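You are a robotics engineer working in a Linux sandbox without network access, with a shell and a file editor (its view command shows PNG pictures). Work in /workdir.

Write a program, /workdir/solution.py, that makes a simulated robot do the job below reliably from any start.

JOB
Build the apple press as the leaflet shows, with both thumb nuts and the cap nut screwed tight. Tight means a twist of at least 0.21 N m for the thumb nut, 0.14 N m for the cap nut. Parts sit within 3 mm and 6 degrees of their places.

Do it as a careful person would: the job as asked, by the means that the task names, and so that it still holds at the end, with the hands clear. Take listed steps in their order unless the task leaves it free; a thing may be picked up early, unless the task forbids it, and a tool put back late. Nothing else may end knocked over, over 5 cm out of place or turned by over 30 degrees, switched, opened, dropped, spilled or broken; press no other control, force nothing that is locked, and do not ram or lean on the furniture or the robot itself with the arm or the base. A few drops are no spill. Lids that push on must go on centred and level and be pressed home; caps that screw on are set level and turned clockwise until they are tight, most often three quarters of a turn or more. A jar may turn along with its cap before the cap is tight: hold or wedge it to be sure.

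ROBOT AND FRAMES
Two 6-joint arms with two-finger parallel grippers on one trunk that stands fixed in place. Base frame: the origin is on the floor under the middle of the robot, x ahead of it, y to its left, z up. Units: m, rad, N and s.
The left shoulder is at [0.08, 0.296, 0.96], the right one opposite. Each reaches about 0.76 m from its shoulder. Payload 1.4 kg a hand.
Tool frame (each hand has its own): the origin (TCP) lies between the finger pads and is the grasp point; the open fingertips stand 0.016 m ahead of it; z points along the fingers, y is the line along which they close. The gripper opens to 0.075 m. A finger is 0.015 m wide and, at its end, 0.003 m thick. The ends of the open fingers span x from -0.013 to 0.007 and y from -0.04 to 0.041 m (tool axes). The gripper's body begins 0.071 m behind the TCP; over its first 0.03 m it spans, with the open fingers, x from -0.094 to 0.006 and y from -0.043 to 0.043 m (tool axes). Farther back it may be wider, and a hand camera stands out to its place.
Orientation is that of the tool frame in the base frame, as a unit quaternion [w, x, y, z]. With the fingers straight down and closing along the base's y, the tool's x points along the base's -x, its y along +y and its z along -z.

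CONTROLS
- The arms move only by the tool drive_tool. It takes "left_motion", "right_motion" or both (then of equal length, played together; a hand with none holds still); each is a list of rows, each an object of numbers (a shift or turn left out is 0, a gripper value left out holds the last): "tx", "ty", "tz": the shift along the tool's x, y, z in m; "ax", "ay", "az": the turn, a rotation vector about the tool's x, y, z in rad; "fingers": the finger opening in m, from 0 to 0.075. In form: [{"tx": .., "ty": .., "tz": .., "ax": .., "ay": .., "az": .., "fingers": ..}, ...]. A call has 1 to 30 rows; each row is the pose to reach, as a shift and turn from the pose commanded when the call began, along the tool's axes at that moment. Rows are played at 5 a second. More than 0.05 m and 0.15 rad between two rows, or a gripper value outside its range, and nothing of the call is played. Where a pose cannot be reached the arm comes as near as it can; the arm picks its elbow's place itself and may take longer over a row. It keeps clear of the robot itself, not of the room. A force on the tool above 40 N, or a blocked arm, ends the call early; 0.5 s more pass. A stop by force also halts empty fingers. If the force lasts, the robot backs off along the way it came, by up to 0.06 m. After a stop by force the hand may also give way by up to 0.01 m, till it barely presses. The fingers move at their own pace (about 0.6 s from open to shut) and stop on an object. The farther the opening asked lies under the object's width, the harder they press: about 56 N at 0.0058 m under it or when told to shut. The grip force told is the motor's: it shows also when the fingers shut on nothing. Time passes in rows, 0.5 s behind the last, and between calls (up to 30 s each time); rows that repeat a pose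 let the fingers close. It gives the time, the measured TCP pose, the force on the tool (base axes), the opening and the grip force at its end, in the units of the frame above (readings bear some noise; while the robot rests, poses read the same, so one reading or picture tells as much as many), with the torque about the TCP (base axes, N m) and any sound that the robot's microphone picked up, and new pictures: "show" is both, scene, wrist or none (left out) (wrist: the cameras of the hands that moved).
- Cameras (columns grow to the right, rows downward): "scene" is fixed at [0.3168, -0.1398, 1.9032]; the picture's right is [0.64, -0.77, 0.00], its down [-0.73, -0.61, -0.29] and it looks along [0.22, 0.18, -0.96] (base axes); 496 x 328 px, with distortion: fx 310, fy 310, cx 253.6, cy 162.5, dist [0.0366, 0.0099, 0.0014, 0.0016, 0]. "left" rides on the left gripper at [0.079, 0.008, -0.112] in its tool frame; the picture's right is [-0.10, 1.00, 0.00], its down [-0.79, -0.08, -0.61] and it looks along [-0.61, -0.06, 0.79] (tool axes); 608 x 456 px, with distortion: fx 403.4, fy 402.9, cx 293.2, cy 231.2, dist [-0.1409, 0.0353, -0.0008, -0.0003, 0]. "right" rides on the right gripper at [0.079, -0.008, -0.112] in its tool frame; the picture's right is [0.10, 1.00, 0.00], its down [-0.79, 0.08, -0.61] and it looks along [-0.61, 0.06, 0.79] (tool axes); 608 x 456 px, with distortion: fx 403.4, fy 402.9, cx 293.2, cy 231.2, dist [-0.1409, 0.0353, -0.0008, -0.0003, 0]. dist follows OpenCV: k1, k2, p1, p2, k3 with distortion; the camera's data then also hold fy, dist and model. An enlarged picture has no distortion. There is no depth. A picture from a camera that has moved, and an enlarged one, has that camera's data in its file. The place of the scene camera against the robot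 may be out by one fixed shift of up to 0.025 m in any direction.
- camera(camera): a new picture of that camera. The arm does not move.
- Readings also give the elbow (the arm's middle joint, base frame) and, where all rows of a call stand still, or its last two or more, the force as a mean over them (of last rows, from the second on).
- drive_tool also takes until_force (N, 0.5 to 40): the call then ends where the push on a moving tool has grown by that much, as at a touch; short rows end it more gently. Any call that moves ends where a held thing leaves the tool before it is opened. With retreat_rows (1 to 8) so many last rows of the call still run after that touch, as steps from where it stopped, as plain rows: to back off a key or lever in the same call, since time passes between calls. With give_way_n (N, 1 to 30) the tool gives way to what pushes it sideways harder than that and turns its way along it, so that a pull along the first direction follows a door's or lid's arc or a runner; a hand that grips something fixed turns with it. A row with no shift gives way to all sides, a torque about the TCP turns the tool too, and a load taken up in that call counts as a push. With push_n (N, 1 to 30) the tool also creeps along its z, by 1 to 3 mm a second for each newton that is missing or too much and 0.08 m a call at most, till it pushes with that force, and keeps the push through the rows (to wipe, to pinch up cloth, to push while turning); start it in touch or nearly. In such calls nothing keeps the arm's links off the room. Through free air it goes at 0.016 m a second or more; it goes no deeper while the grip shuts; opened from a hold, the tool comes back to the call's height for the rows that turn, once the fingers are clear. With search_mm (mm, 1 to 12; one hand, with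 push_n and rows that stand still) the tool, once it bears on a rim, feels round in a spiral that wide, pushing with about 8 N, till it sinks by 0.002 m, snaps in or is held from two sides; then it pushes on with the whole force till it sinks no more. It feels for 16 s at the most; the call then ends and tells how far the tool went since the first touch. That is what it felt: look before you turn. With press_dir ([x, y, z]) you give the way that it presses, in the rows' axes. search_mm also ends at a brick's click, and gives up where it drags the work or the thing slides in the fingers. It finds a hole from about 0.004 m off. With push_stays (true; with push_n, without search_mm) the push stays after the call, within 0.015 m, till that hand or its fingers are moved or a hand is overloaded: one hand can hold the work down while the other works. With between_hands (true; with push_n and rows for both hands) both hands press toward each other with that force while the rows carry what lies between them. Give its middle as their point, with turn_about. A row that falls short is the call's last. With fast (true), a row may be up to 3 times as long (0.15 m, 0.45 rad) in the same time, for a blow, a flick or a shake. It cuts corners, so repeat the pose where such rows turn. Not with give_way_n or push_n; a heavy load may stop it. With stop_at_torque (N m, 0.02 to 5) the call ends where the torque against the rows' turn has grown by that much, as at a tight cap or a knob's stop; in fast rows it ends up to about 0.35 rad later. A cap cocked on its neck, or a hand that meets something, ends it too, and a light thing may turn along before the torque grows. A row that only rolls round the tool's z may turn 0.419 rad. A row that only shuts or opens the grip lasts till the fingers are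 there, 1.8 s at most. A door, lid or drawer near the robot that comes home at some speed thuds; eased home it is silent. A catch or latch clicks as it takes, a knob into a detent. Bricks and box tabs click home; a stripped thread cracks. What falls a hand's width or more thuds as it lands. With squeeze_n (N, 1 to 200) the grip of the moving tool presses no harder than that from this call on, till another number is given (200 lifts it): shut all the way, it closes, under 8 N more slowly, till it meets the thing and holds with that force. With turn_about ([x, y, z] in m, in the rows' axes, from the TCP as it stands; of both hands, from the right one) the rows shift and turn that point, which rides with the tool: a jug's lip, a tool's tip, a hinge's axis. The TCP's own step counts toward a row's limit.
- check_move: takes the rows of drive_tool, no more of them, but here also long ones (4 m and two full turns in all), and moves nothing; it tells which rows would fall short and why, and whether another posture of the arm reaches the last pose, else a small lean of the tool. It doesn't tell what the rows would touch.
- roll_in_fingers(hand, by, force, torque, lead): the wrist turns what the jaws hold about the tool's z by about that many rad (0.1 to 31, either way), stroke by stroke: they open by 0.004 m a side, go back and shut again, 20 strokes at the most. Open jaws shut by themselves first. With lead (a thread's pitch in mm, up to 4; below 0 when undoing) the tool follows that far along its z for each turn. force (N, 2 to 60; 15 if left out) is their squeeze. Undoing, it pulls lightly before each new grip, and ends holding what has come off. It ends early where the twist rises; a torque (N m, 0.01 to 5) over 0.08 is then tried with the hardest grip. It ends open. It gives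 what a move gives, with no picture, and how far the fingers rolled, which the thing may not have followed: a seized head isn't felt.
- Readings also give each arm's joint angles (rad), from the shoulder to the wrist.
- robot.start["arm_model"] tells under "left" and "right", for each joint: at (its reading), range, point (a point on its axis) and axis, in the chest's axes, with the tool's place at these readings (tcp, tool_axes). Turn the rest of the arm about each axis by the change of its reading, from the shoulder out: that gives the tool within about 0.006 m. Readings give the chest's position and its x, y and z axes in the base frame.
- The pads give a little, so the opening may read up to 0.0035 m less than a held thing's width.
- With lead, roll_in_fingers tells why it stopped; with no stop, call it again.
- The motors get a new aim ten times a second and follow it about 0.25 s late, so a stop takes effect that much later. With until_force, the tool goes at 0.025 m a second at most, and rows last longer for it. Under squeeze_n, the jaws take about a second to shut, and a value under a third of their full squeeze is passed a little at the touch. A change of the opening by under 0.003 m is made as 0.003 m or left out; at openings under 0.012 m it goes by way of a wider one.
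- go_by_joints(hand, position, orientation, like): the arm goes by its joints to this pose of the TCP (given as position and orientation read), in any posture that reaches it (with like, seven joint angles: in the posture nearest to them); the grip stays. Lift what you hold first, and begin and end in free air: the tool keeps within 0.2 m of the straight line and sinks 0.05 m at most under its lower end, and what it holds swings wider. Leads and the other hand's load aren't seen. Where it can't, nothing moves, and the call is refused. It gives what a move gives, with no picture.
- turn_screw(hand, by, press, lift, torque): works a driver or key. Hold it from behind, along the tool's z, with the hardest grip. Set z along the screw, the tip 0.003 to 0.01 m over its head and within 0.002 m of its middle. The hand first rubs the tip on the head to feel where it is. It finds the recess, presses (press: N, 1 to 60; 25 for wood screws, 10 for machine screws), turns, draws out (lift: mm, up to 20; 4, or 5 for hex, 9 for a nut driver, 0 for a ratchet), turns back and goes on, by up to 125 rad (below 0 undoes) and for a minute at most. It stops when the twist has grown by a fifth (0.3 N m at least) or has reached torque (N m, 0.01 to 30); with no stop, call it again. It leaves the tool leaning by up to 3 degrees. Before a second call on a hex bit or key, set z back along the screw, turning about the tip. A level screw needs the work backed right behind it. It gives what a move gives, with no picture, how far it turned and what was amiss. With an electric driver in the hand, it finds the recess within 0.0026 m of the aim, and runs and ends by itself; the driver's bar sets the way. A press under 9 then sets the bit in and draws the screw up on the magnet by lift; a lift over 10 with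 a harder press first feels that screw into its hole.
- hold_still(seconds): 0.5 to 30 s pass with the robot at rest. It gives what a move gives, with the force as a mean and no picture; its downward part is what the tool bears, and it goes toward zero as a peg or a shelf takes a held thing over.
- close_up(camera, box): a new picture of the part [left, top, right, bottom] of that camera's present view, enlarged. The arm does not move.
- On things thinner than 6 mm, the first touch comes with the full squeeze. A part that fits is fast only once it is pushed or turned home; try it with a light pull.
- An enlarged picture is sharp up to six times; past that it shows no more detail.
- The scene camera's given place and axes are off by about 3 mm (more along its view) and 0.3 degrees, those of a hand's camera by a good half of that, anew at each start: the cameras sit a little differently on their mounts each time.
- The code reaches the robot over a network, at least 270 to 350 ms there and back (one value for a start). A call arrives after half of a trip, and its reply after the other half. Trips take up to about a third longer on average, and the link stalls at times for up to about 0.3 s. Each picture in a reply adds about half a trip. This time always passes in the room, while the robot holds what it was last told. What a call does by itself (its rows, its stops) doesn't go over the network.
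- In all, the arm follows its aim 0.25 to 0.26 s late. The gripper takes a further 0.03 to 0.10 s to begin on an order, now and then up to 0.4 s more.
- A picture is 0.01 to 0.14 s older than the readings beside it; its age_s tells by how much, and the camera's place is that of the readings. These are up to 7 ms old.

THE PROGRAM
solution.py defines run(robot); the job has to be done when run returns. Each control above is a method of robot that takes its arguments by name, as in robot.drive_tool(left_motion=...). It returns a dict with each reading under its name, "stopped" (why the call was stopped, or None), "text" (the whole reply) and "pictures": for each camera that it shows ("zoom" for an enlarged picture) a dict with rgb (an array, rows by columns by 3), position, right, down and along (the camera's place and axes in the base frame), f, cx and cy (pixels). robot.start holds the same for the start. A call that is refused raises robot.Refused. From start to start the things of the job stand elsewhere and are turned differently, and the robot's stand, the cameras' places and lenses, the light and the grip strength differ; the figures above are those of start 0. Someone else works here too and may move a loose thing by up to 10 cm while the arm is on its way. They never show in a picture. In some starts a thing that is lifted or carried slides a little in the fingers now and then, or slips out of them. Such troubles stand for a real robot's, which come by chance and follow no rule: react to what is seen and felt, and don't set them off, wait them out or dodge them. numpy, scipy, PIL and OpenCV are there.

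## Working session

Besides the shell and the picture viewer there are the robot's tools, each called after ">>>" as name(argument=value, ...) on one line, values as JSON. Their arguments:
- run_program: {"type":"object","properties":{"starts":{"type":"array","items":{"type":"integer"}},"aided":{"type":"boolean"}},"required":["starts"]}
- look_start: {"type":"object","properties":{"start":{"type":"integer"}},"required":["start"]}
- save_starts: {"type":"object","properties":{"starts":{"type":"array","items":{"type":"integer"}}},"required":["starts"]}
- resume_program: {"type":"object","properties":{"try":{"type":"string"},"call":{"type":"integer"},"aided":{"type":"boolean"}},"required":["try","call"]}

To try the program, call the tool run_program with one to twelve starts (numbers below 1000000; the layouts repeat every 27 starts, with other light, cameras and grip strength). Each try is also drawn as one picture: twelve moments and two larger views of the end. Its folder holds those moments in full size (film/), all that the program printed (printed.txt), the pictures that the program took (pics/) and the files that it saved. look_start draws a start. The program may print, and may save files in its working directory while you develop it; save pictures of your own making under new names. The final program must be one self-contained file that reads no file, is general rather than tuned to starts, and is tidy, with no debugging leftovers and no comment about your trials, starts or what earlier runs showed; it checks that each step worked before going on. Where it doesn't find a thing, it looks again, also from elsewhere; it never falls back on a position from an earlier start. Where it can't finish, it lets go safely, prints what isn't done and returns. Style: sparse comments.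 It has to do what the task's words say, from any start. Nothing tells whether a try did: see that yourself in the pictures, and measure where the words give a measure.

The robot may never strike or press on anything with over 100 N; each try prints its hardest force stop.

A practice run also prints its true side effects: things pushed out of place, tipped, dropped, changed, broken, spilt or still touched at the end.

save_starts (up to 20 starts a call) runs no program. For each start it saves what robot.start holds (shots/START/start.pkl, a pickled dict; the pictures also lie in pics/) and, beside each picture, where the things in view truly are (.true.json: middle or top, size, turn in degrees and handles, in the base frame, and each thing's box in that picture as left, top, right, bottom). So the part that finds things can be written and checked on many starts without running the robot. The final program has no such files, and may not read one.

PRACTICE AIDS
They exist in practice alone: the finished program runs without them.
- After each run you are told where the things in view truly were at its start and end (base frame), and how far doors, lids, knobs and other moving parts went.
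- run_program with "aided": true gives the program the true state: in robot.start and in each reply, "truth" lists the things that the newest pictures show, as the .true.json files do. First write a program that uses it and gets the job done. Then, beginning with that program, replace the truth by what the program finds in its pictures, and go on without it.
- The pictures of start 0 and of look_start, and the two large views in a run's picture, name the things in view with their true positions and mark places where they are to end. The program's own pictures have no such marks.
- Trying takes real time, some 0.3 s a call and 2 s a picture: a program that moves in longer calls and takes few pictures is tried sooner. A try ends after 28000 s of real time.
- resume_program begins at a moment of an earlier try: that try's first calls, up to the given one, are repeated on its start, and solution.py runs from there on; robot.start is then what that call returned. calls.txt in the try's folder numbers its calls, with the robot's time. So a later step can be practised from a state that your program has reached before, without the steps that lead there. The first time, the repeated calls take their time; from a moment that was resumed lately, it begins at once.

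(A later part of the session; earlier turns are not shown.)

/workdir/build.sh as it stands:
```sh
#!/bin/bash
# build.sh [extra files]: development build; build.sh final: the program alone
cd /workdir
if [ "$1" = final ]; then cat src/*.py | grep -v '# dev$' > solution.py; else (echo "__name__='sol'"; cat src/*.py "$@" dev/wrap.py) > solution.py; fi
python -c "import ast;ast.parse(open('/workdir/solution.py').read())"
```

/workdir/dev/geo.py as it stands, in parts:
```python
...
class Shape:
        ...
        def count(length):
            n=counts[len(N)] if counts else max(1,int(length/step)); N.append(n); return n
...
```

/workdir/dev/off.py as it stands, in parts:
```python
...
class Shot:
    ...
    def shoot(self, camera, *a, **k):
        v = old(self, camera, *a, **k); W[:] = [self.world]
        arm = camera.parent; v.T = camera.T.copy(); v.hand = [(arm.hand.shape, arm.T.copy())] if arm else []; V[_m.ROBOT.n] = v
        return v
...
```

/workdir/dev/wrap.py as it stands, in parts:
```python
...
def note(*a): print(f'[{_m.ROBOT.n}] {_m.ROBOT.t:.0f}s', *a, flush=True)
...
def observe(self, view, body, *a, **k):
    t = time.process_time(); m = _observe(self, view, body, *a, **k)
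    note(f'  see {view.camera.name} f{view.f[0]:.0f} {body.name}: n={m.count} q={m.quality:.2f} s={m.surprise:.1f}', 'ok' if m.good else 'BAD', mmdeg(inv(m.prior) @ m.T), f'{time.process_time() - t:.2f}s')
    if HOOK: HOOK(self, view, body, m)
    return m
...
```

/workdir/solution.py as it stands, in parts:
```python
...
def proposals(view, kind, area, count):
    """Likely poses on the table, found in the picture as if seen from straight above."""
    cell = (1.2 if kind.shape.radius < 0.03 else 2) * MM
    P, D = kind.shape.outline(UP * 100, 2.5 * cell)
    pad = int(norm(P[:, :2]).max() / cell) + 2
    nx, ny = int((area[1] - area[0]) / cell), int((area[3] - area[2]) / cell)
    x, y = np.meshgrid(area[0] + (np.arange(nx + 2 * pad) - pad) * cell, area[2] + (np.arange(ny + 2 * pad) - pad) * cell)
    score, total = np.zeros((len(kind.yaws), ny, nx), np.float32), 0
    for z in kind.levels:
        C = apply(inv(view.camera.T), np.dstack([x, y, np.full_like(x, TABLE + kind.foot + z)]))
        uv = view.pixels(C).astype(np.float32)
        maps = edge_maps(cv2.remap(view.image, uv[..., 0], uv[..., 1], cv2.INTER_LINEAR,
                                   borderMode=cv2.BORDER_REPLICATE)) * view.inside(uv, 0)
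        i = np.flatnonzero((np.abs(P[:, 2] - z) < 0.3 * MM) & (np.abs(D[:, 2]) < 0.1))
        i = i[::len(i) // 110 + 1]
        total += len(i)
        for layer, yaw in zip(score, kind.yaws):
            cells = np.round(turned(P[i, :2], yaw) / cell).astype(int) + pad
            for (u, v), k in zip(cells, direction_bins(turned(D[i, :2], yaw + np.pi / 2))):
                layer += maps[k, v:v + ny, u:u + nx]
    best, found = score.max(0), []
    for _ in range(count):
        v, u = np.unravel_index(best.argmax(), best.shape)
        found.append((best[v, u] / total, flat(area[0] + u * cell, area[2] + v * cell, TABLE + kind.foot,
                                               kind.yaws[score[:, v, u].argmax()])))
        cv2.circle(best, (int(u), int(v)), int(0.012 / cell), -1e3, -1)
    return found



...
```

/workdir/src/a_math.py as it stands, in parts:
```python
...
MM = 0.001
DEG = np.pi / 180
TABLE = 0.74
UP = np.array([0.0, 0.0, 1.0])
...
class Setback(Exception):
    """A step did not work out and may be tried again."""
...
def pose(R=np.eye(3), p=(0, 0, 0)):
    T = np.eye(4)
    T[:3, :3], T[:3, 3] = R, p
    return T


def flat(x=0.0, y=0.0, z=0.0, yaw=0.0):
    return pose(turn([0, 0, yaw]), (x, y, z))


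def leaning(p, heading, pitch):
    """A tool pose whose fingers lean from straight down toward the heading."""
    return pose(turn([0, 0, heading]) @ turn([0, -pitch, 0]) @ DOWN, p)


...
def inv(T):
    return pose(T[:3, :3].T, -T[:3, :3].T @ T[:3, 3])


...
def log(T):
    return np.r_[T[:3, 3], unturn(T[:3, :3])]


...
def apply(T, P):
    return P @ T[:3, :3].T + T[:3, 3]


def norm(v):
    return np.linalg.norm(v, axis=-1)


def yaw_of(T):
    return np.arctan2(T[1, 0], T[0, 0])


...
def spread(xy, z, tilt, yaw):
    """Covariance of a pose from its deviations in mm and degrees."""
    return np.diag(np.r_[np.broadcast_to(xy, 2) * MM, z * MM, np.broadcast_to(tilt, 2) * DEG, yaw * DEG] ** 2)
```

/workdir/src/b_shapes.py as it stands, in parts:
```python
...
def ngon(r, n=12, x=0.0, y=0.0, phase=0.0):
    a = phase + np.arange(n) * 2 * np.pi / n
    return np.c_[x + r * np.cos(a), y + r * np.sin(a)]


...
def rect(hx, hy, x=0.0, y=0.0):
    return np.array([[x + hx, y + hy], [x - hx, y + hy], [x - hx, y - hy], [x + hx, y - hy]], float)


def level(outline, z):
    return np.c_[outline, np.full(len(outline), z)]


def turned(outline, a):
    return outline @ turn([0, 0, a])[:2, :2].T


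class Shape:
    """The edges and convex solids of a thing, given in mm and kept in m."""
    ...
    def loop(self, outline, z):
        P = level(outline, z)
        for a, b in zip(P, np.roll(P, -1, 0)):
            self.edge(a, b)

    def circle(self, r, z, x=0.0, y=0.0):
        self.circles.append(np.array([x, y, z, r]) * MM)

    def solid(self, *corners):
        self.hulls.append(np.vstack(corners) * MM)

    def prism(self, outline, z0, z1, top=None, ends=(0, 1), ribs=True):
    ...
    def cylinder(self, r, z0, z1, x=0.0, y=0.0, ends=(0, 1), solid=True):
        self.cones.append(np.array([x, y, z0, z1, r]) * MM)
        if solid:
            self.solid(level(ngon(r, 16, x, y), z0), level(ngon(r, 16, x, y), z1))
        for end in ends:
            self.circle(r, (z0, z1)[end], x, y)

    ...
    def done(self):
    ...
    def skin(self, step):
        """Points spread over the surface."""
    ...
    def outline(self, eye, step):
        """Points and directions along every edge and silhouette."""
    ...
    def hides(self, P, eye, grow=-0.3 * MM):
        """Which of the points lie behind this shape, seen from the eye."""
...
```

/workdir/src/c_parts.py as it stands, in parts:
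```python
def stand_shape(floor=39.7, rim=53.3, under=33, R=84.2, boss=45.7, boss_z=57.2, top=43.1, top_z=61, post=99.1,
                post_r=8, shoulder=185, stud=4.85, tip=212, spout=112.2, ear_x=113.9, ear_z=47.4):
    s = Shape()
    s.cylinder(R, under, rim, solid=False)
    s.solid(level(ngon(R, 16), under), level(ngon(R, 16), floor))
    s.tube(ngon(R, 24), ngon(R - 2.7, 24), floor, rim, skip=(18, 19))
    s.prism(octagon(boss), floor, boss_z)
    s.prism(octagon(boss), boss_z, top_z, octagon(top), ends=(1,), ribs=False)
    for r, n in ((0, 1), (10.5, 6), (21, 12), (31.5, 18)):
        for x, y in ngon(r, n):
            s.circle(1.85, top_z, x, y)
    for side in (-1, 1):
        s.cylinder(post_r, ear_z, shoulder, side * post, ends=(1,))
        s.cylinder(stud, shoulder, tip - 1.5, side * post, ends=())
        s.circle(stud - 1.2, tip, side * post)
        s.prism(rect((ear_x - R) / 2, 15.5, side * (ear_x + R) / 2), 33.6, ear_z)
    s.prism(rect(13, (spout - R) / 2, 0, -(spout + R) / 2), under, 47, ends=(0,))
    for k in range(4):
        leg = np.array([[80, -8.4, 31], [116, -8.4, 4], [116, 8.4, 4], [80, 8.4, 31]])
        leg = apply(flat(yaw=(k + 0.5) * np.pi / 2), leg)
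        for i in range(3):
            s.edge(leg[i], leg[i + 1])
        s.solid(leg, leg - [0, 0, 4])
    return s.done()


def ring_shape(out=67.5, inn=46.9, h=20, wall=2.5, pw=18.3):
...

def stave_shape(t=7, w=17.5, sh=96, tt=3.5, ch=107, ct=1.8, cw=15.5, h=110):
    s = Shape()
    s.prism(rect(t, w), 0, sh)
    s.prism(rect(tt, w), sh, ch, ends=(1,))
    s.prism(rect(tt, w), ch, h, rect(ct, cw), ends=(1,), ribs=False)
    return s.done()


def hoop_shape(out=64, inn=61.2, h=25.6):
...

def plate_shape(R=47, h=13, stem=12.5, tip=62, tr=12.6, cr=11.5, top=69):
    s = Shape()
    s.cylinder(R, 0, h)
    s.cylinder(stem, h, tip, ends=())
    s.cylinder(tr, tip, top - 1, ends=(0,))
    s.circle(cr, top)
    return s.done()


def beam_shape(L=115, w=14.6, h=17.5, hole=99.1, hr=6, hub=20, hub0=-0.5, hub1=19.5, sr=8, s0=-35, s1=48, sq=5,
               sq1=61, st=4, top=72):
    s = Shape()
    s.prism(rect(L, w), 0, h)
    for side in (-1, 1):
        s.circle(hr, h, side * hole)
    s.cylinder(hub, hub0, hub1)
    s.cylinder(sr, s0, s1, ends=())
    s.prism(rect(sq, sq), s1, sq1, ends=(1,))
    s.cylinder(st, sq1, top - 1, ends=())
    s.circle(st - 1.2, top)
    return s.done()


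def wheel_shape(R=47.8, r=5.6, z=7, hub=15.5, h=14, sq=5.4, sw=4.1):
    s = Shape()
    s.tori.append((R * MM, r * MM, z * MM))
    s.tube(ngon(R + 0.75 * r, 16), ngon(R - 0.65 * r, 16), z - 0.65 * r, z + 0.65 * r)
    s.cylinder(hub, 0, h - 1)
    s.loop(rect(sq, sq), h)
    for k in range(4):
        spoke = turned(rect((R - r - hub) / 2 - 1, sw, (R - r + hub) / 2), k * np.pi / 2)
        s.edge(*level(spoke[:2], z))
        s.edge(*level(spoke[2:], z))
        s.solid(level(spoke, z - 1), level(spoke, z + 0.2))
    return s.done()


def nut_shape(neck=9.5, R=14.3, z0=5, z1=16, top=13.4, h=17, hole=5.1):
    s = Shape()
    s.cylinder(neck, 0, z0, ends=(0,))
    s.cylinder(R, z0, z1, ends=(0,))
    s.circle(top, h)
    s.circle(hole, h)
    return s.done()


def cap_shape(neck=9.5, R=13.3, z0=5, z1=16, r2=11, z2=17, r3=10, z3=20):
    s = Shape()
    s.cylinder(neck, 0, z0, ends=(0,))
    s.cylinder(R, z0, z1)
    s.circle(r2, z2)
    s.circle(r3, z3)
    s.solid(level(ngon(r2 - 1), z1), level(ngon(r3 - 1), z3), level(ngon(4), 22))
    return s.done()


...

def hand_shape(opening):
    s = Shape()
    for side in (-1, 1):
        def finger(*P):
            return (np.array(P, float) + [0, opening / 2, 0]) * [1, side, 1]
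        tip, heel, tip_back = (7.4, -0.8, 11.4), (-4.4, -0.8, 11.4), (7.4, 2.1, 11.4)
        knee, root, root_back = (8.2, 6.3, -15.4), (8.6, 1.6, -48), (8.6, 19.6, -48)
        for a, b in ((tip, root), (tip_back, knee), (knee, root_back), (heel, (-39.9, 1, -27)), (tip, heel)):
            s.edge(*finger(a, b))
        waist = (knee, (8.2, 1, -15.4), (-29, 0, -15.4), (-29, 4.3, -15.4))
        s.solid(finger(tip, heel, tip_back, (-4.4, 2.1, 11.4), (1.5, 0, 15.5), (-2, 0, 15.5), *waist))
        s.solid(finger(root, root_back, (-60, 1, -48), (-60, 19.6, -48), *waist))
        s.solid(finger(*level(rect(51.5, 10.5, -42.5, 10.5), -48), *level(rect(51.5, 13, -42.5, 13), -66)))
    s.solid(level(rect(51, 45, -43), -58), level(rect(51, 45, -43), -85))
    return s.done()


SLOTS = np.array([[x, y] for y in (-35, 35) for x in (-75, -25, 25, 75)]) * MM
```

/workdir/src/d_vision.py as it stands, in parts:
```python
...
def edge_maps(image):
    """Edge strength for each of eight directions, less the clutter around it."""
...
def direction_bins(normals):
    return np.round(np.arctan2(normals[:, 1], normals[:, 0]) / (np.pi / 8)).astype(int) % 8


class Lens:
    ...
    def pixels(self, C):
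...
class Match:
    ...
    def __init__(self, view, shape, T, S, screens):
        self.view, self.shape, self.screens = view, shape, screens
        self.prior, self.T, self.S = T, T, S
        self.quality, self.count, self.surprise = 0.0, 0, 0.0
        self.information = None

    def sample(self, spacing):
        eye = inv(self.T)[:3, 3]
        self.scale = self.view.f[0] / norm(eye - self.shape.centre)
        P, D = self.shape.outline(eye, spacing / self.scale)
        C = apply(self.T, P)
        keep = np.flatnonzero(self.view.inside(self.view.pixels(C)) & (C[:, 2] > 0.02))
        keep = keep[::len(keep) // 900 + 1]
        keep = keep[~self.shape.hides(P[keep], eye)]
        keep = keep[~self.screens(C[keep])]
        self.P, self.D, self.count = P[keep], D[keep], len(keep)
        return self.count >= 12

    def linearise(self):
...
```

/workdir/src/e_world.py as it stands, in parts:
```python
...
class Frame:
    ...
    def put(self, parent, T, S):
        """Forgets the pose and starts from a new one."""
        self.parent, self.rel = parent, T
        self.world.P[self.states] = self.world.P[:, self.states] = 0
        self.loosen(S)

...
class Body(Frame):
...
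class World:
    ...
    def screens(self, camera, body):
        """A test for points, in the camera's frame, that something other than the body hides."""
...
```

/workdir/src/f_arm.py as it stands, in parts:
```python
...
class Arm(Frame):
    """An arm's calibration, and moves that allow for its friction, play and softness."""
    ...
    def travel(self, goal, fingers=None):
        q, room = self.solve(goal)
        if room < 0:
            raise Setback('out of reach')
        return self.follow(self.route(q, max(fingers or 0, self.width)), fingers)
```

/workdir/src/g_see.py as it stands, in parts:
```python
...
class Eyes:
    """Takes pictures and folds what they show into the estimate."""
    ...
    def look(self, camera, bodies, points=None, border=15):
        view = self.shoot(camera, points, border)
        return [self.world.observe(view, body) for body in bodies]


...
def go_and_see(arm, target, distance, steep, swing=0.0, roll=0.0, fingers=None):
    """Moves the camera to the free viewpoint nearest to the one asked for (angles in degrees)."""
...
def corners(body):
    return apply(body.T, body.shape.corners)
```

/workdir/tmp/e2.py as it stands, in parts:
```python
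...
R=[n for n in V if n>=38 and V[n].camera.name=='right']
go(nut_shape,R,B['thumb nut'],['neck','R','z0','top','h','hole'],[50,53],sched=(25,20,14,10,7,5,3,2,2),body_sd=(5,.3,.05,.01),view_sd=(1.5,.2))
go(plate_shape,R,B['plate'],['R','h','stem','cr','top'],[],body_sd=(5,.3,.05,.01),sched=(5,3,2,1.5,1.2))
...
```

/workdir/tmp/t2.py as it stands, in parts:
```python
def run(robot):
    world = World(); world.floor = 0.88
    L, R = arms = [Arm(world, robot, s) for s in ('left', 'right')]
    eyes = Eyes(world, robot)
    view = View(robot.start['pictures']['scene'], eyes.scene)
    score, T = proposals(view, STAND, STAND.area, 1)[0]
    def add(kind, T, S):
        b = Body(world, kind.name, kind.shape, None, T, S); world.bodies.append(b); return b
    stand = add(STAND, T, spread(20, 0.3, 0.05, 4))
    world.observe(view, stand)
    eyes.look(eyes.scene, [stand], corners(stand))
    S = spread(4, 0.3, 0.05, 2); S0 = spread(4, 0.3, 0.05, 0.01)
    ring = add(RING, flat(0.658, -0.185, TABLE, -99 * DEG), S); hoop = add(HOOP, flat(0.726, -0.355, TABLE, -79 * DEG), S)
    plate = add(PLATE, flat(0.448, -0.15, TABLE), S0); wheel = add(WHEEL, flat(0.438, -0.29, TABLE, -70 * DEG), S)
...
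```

```bash
cd /workdir && python - <<'E'
p='/workdir/src/c_parts.py'; s=open(p).read()
def rep(a,b):
    global s
    assert a in s,a
    s=s.replace(a,b)
rep("""floor=39.7, rim=53.3, under=33, R=84.2, boss=45.7, boss_z=57.2, top=43.1, top_z=61, post=99.1,
                post_r=8, shoulder=185, stud=4.85, tip=212, spout=112.2, ear_x=113.9, ear_z=47.4""","""floor=39.8, rim=53.5, under=33.1, R=83.7, boss=45.4, boss_z=57.3, top=42.9, top_z=61.2, post=98.5,
                post_r=7.95, shoulder=185, stud=4.8, tip=212, spout=111.5, ear_x=113.2, ear_z=47.6""")
rep("t=7, w=17.5, sh=96, tt=3.5, ch=107, ct=1.8, cw=15.5, h=110","t=7, w=17.4, sh=94.5, tt=3.5, ch=106.3, ct=1.3, cw=15.3, h=110")
rep("R=47, h=13, stem=12.5, tip=62, tr=12.6, cr=11.5, top=69","R=47.1, h=13.5, stem=12.9, cr=12.2, top=68.7")
rep("""    s.cylinder(stem, h, tip, ends=())
    s.cylinder(tr, tip, top - 1, ends=(0,))
""","""    s.cylinder(stem, h, top - 1, ends=())
""")
rep("""L=115, w=14.6, h=17.5, hole=99.1, hr=6, hub=20, hub0=-0.5, hub1=19.5, sr=8, s0=-35, s1=48, sq=5,
               sq1=61, st=4, top=72""","""L=115.1, w=15, h=16.9, hole=98.5, hr=5.8, hub=20.1, hub0=-0.7, hub1=19.3, sr=7.9, s0=-36, s1=48,
               sq=5, sq1=61, st=4, top=71.2""")
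rep("R=47.8, r=5.6, z=7, hub=15.5, h=14, sq=5.4, sw=4.1","R=49.3, r=5.6, z=6.6, hub=16, h=13.6, sq=5.5, sw=4.1")
rep("s.cylinder(hub, 0, h - 1)","s.cylinder(hub, 0, h - 0.5)")
rep("neck=9.5, R=14.3, z0=5, z1=16, top=13.4, h=17, hole=5.1","neck=10.8, R=14.75, z0=5.5, z1=16, top=14.1, h=17, hole=5.3")
a=s.index('def cap_shape'); b=s.index('def hand_shape')
s=s[:a]+'''def cap_shape(neck=10.1, R=13.1, z0=5.1, z1=16.5, r2=12.6, z2=17.1, r3=10.1, z3=20):
    s = Shape()
    s.cylinder(neck, 0, z0, ends=(0,))
    s.cylinder(R, z0, z1, ends=(0,))
    s.circle(r2, z2)
    s.circle(r3, z3)
    s.solid(level(ngon(11), z1), level(ngon(r3 - 0.5), z3 - 0.3), level(ngon(4), 22.5))
    return s.done()


def rack_shape(L=99.5, w=63, h=10, ox=13.3, oy=23.6, ix=8.8, iy=19.3, top=26.3):
    s = Shape()
    s.prism(rect(L, w), 0, h)
    for x, y in SLOTS / MM:
        s.prism(rect(ox, oy, x, y), h, top, ends=(1,), ribs=False)
        s.loop(rect(ix, iy, x, y), top)
    return s.done()


def rest_shape(L=79.5, w=27, h=12, x=66.2, cx=7.8, cy=23.3, top=57.5):
    s = Shape()
    s.prism(rect(L, w), 0, h)
    for side in (-1, 1):
        s.prism(rect(cx, cy, side * x), h, top)
    return s.done()


'''+s[b:]
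open(p,'w').write(s)
E
cat > src/h_find.py <<'E'


# ---------------------------------------------------------------- finding the parts

class Kind:
    """A sort of part: the heights and yaws by which it is sought, where it may lie, and its tint."""

    def __init__(self, name, shape, levels=(), yaws=(0,), area=None, tint=None, mass=0.0, foot=0.0):
        self.name, self.shape, self.area, self.tint, self.mass = name, shape, area, tint, mass
        self.levels, self.yaws, self.foot = np.array(levels) * MM, np.array(yaws) * DEG, foot * MM


def loaded_rack():
    s = rack_shape()
    stave = stave_shape()
    s.lines, s.circles = list(s.lines), []
    for x, y in SLOTS:
        s.lines += list(stave.lines + [x, y, 10 * MM])
        s.hulls += [H + [x, y, 10 * MM] for H in stave.hulls]
    return s.done()


LEFT, RIGHT = (0.27, 0.87, 0.0, 0.52), (0.27, 0.85, -0.61, 0.08)
GREY, WARM, RED = (-0.4, 0.3), (0.1, 3), (0.4, 3)
STAND = Kind('stand', stand_shape(), (53.5, 61.2, 47.6), range(-135, -44, 6), (0.4, 0.78, -0.2, 0.2))
FULL_RACK = Kind('rack', loaded_rack(), (10, 104.5, 116.3), range(-135, -44, 3), LEFT, WARM)
BEAM = Kind('beam', beam_shape(), (0, 16.9), range(-180, 0, 3), LEFT, RED, 0.4, 51.7)
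RING = Kind('ring', ring_shape(), (20,), range(0, 45, 5), RIGHT, GREY, 0.2)
HOOP = Kind('hoop', hoop_shape(), (0, 25.6), range(0, 45, 5), RIGHT, GREY, 0.1)
PLATE = Kind('plate', plate_shape(), (13.5, 68.7), [0], RIGHT, WARM, 0.1)
WHEEL = Kind('wheel', wheel_shape(), (6.6, 13.1), range(0, 90, 9), RIGHT, GREY, 0.15)
NUT = Kind('thumb nut', nut_shape(), (17,), [0], RIGHT, WARM, 0.04)
CAP = Kind('cap nut', cap_shape(), (5.1, 17.1, 20), [0], RIGHT, GREY, 0.04)
STAVE = Kind('stave', stave_shape(), mass=0.04, foot=10)
RACK, REST = Kind('rack', rack_shape()), Kind('rest', rest_shape())


def proposals(view, kind, area, count, mask):
    """Likely poses on the table, found in the picture as if seen from straight above."""
    cell = (1.2 if kind.shape.radius < 0.03 else 2) * MM
    P, D = kind.shape.outline(UP * 100, 2.5 * cell)
    pad = int(norm(P[:, :2]).max() / cell) + 2
    nx, ny = int((area[1] - area[0]) / cell), int((area[3] - area[2]) / cell)
    x, y = np.meshgrid(area[0] + np.arange(-pad, nx + pad) * cell, area[2] + np.arange(-pad, ny + pad) * cell)
    score, total = np.zeros((len(kind.yaws), ny, nx), np.float32), 0
    for z in kind.levels:
        C = apply(inv(view.camera.T), np.dstack([x, y, np.full_like(x, TABLE + kind.foot + z)]))
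        u, v = view.pixels(C).astype(np.float32).transpose(2, 0, 1)
        maps = edge_maps(cv2.remap(view.image, u, v, cv2.INTER_LINEAR, borderMode=cv2.BORDER_REPLICATE))
        maps *= cv2.remap(mask, u, v, cv2.INTER_NEAREST)
        i = np.flatnonzero((np.abs(P[:, 2] - z) < 0.05 * MM) & (np.abs(D[:, 2]) < 0.1))
        i = i[::len(i) // 110 + 1]
        total += len(i)
        for layer, yaw in zip(score, kind.yaws):
            cells = np.round(turned(P[i, :2], yaw) / cell).astype(int) + pad
            for (u, v), k in zip(cells, direction_bins(turned(D[i, :2], yaw + np.pi / 2))):
                layer += maps[k, v:v + ny, u:u + nx]
    best, found = score.max(0) / total, []
    while len(found) < count and best.max() > 0.07:
        v, u = np.unravel_index(best.argmax(), best.shape)
        found.append(flat(area[0] + u * cell, area[2] + v * cell, TABLE + kind.foot, kind.yaws[score[:, v, u].argmax()]))
        note('  proposal', kind.name, round(float(best.max()), 2), found[-1][:2, 3])  # dev
        cv2.circle(best, (int(u), int(v)), int(0.012 / cell), -1e3, -1)
    return found


def warmth(match):
    """How much redder than blue a matched thing is, compared with the picture as a whole."""
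    view, P = match.view, match.shape.skin(4 * MM)
    P = P[::len(P) // 400 + 1]
    C = apply(match.T, P[~match.shape.hides(P, inv(match.T)[:3, 3], -0.5 * MM)])
    around = apply(match.T, level(ngon(1.3 * norm(P[:, :2]).max() + 0.008, 40), P[:, 2].min()))
    tints = []
    for points in (C, around):
        uv = np.clip(view.pixels(points[~match.screens(points)]), 0, view.size - 1).astype(int)
        colours = np.log(view.rgb[uv[:, 1], uv[:, 0]] + 4.0)
        tints.append(np.median(colours[:, 0] - colours[:, 2]) if len(uv) else 0)
    return tints[0] - tints[1]


class Finder:
    def __init__(self, world, eyes):
        self.world, self.eyes = world, eyes
        self.probe = Body(world, 'probe', None, None, pose(), np.zeros((6, 6)))

    def add(self, kind, parent, T, S):
        body = Body(self.world, kind.name, kind.shape, parent, T, S)
        body.kind, body.mass = kind, kind.mass
        self.world.bodies.append(body)
        return body

    def unexplained(self, view):
        """A mask of the pixels that show none of the things already known."""
        mask = np.ones(view.size[::-1], np.uint8)
        for body in self.world.bodies + [arm.hand for arm in self.world.arms]:
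            T = inv(view.camera.T) @ body.T
            for C in [apply(T, H) for H in body.shape.hulls]:
                if C[:, 2].min() > 0.01:
                    cv2.fillConvexPoly(mask, cv2.convexHull(np.int32(view.pixels(C))), 0)
        return cv2.erode(mask, np.ones((5, 5)), borderValue=0)

    def spot(self, view, kind, area=None):
        """Seeks a part in a view and checks it in an enlarged picture; gives its pose and covariance."""
        probe = self.probe
        probe.name, probe.shape = kind.name + '?', kind.shape
        S = spread(4, 0.3 + 20 * kind.foot, 0.05, 3 if len(kind.yaws) > 1 else 0.01)
        for T in proposals(view, kind, area or kind.area, 3, self.unexplained(view)):
            probe.put(None, T, S)
            match = self.world.match(view, probe)
            if match.quality < 0.52 or match.share < 0.55 or not self.stands_free(probe):
                continue
            probe.put(None, grounded(view.camera.T @ match.T, T[2, 3]), S)
            match = self.world.match(self.eyes.shoot(view.camera, corners(probe), 25), probe)
            note('  check', kind.name, f'q={match.quality:.2f} s={match.surprise:.1f} share={match.share:.2f}', match.count >= 12 and round(warmth(match), 2))  # dev
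            if match.quality > 0.6 and match.surprise < 6 and (not kind.tint or kind.tint[0] < warmth(match) < kind.tint[1]):
                return grounded(view.camera.T @ match.T, T[2, 3]), S, match.view
        return None

    def stands_free(self, probe):
        P = apply(probe.T, probe.shape.skin(7 * MM))
        return all(body.shape.distance(apply(inv(body.T), P), np.zeros(len(P)), 0.01) > -3 * MM
                   for body in self.world.bodies if body.kind is not REST)

    def discover(self, view, kind):
        found = self.spot(view, kind)
        if found:
            body = self.add(kind, None, *found[:2])
            self.world.observe(found[2], body)
            return body
        return None


def grounded(T, z):
    return flat(T[0, 3], T[1, 3], z, yaw_of(T))
E
python - <<'E'
p='/workdir/src/d_vision.py'; s=open(p).read()
s=s.replace("""        self.quality, self.count, self.surprise = 0.0, 0, 0.0
""","""        self.quality, self.count, self.share, self.surprise = 0.0, 0, 0.0, 0.0
""")
s=s.replace("""        C = apply(self.T, P)
        keep = np.flatnonzero(self.view.inside(self.view.pixels(C)) & (C[:, 2] > 0.02))
        keep = keep[::len(keep) // 900 + 1]
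        keep = keep[~self.shape.hides(P[keep], eye)]
        keep = keep[~self.screens(C[keep])]
        self.P, self.D, self.count = P[keep], D[keep], len(keep)
""","""        C = apply(self.T, P)
        inside = self.view.inside(self.view.pixels(C)) & (C[:, 2] > 0.02)
        keep = np.flatnonzero(inside)[::inside.sum() // 900 + 1]
        facing = keep[~self.shape.hides(P[keep], eye)]
        keep = facing[~self.screens(C[facing])]
        self.P, self.D, self.count = P[keep], D[keep], len(keep)
        self.share = inside.mean() * len(keep) / max(len(facing), 1)
""")
open(p,'w').write(s)
E
cat > src/j_job.py <<'E'


# ---------------------------------------------------------------- the job

class Job:
    def __init__(self, robot):
        self.robot, self.world = robot, World()
        self.world.floor = TABLE + 0.14
        self.left, self.right = (Arm(self.world, robot, side) for side in ('left', 'right'))
        self.eyes = Eyes(self.world, robot)
        self.finder = Finder(self.world, self.eyes)

    def every(self, kind):
        return [body for body in self.world.bodies if body.kind is kind]

    def one(self, kind):
        return self.every(kind)[0]

    def find_stand(self):
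        scene = self.eyes.scene
        for _ in range(3):
            self.stand = self.finder.discover(self.eyes.shoot(scene), STAND)
            if self.stand:
                return
        raise Setback('the stand is not in sight')

    def calibrate(self, arm):
        target = self.stand.T[:3, 3] + 0.08 * UP
        for distance, steep, swing, roll in ((0.4, 45, 0, 0), (0.33, 55, 25, -25), (0.33, 35, -20, 30)):
            go_and_see(arm, target, distance, steep, arm.sign * swing, arm.sign * roll)
            self.eyes.look(arm.camera, [self.stand, arm.hand])

    def survey(self, arm, wanted, spots):
        for x, y in spots:
            missing = [kind for kind in dict.fromkeys(wanted) if len(self.every(kind)) < wanted.count(kind)]
            if not missing:
                return
            try:
                go_and_see(arm, np.array([x, y, TABLE]), 0.42, 20 + 70 * (x - 0.42))
            except Setback:
                continue
            view = self.eyes.shoot(arm.camera)
            for body in [self.stand] + self.every(RING):
                self.world.observe(view, body)
            for kind in missing:
                while len(self.every(kind)) < wanted.count(kind) and self.finder.discover(view, kind):
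                    pass
        if any(len(self.every(kind)) < wanted.count(kind) for kind in wanted):
            raise Setback('a part is not in sight')

    def park(self, arm):
        arm.travel(leaning((0.27, arm.sign * 0.36, 1.0), arm.sign * 15 * DEG, 10 * DEG))

    def look_around(self):
        self.find_stand()
        if self.right.T[1, 3] > -0.2:
            self.park(self.right)
        self.calibrate(self.left)
        self.survey(self.left, [FULL_RACK, BEAM], [(0.45, 0.26), (0.68, 0.26), (0.56, 0.36), (0.38, 0.2), (0.74, 0.12)])
        self.park(self.left)
        self.calibrate(self.right)
        self.survey(self.right, [RING, WHEEL, HOOP, PLATE, NUT, NUT, CAP],
                    [(0.66, -0.32), (0.53, -0.27), (0.41, -0.25), (0.68, -0.46), (0.45, -0.42), (0.45, -0.08),
                     (0.66, -0.18), (0.58, -0.42), (0.35, -0.3)])
        rack, beam = self.one(FULL_RACK), self.one(BEAM)
        rack.kind, rack.shape = RACK, RACK.shape
        for x, y in SLOTS:
            self.finder.add(STAVE, rack, flat(x, y, STAVE.foot), spread(0.9, 0.2, 0.4, 1))
        self.finder.add(REST, None, grounded(beam.T, TABLE), spread(2, 0.3, 0.05, 1))
        self.world.floor = TABLE
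E
cat > tmp/t3.py <<'E'

def run(robot):
    job = Job(robot)
    job.look_around()
    for b in job.world.bodies:
        if b.kind not in (STAVE, REST): print(b.name, np.round(apply(b.T, b.shape.centre)[:2], 3), round(yaw_of(b.T) / DEG), end='; ')
E
./build.sh tmp/t3.py && echo built
```

```text
built
```

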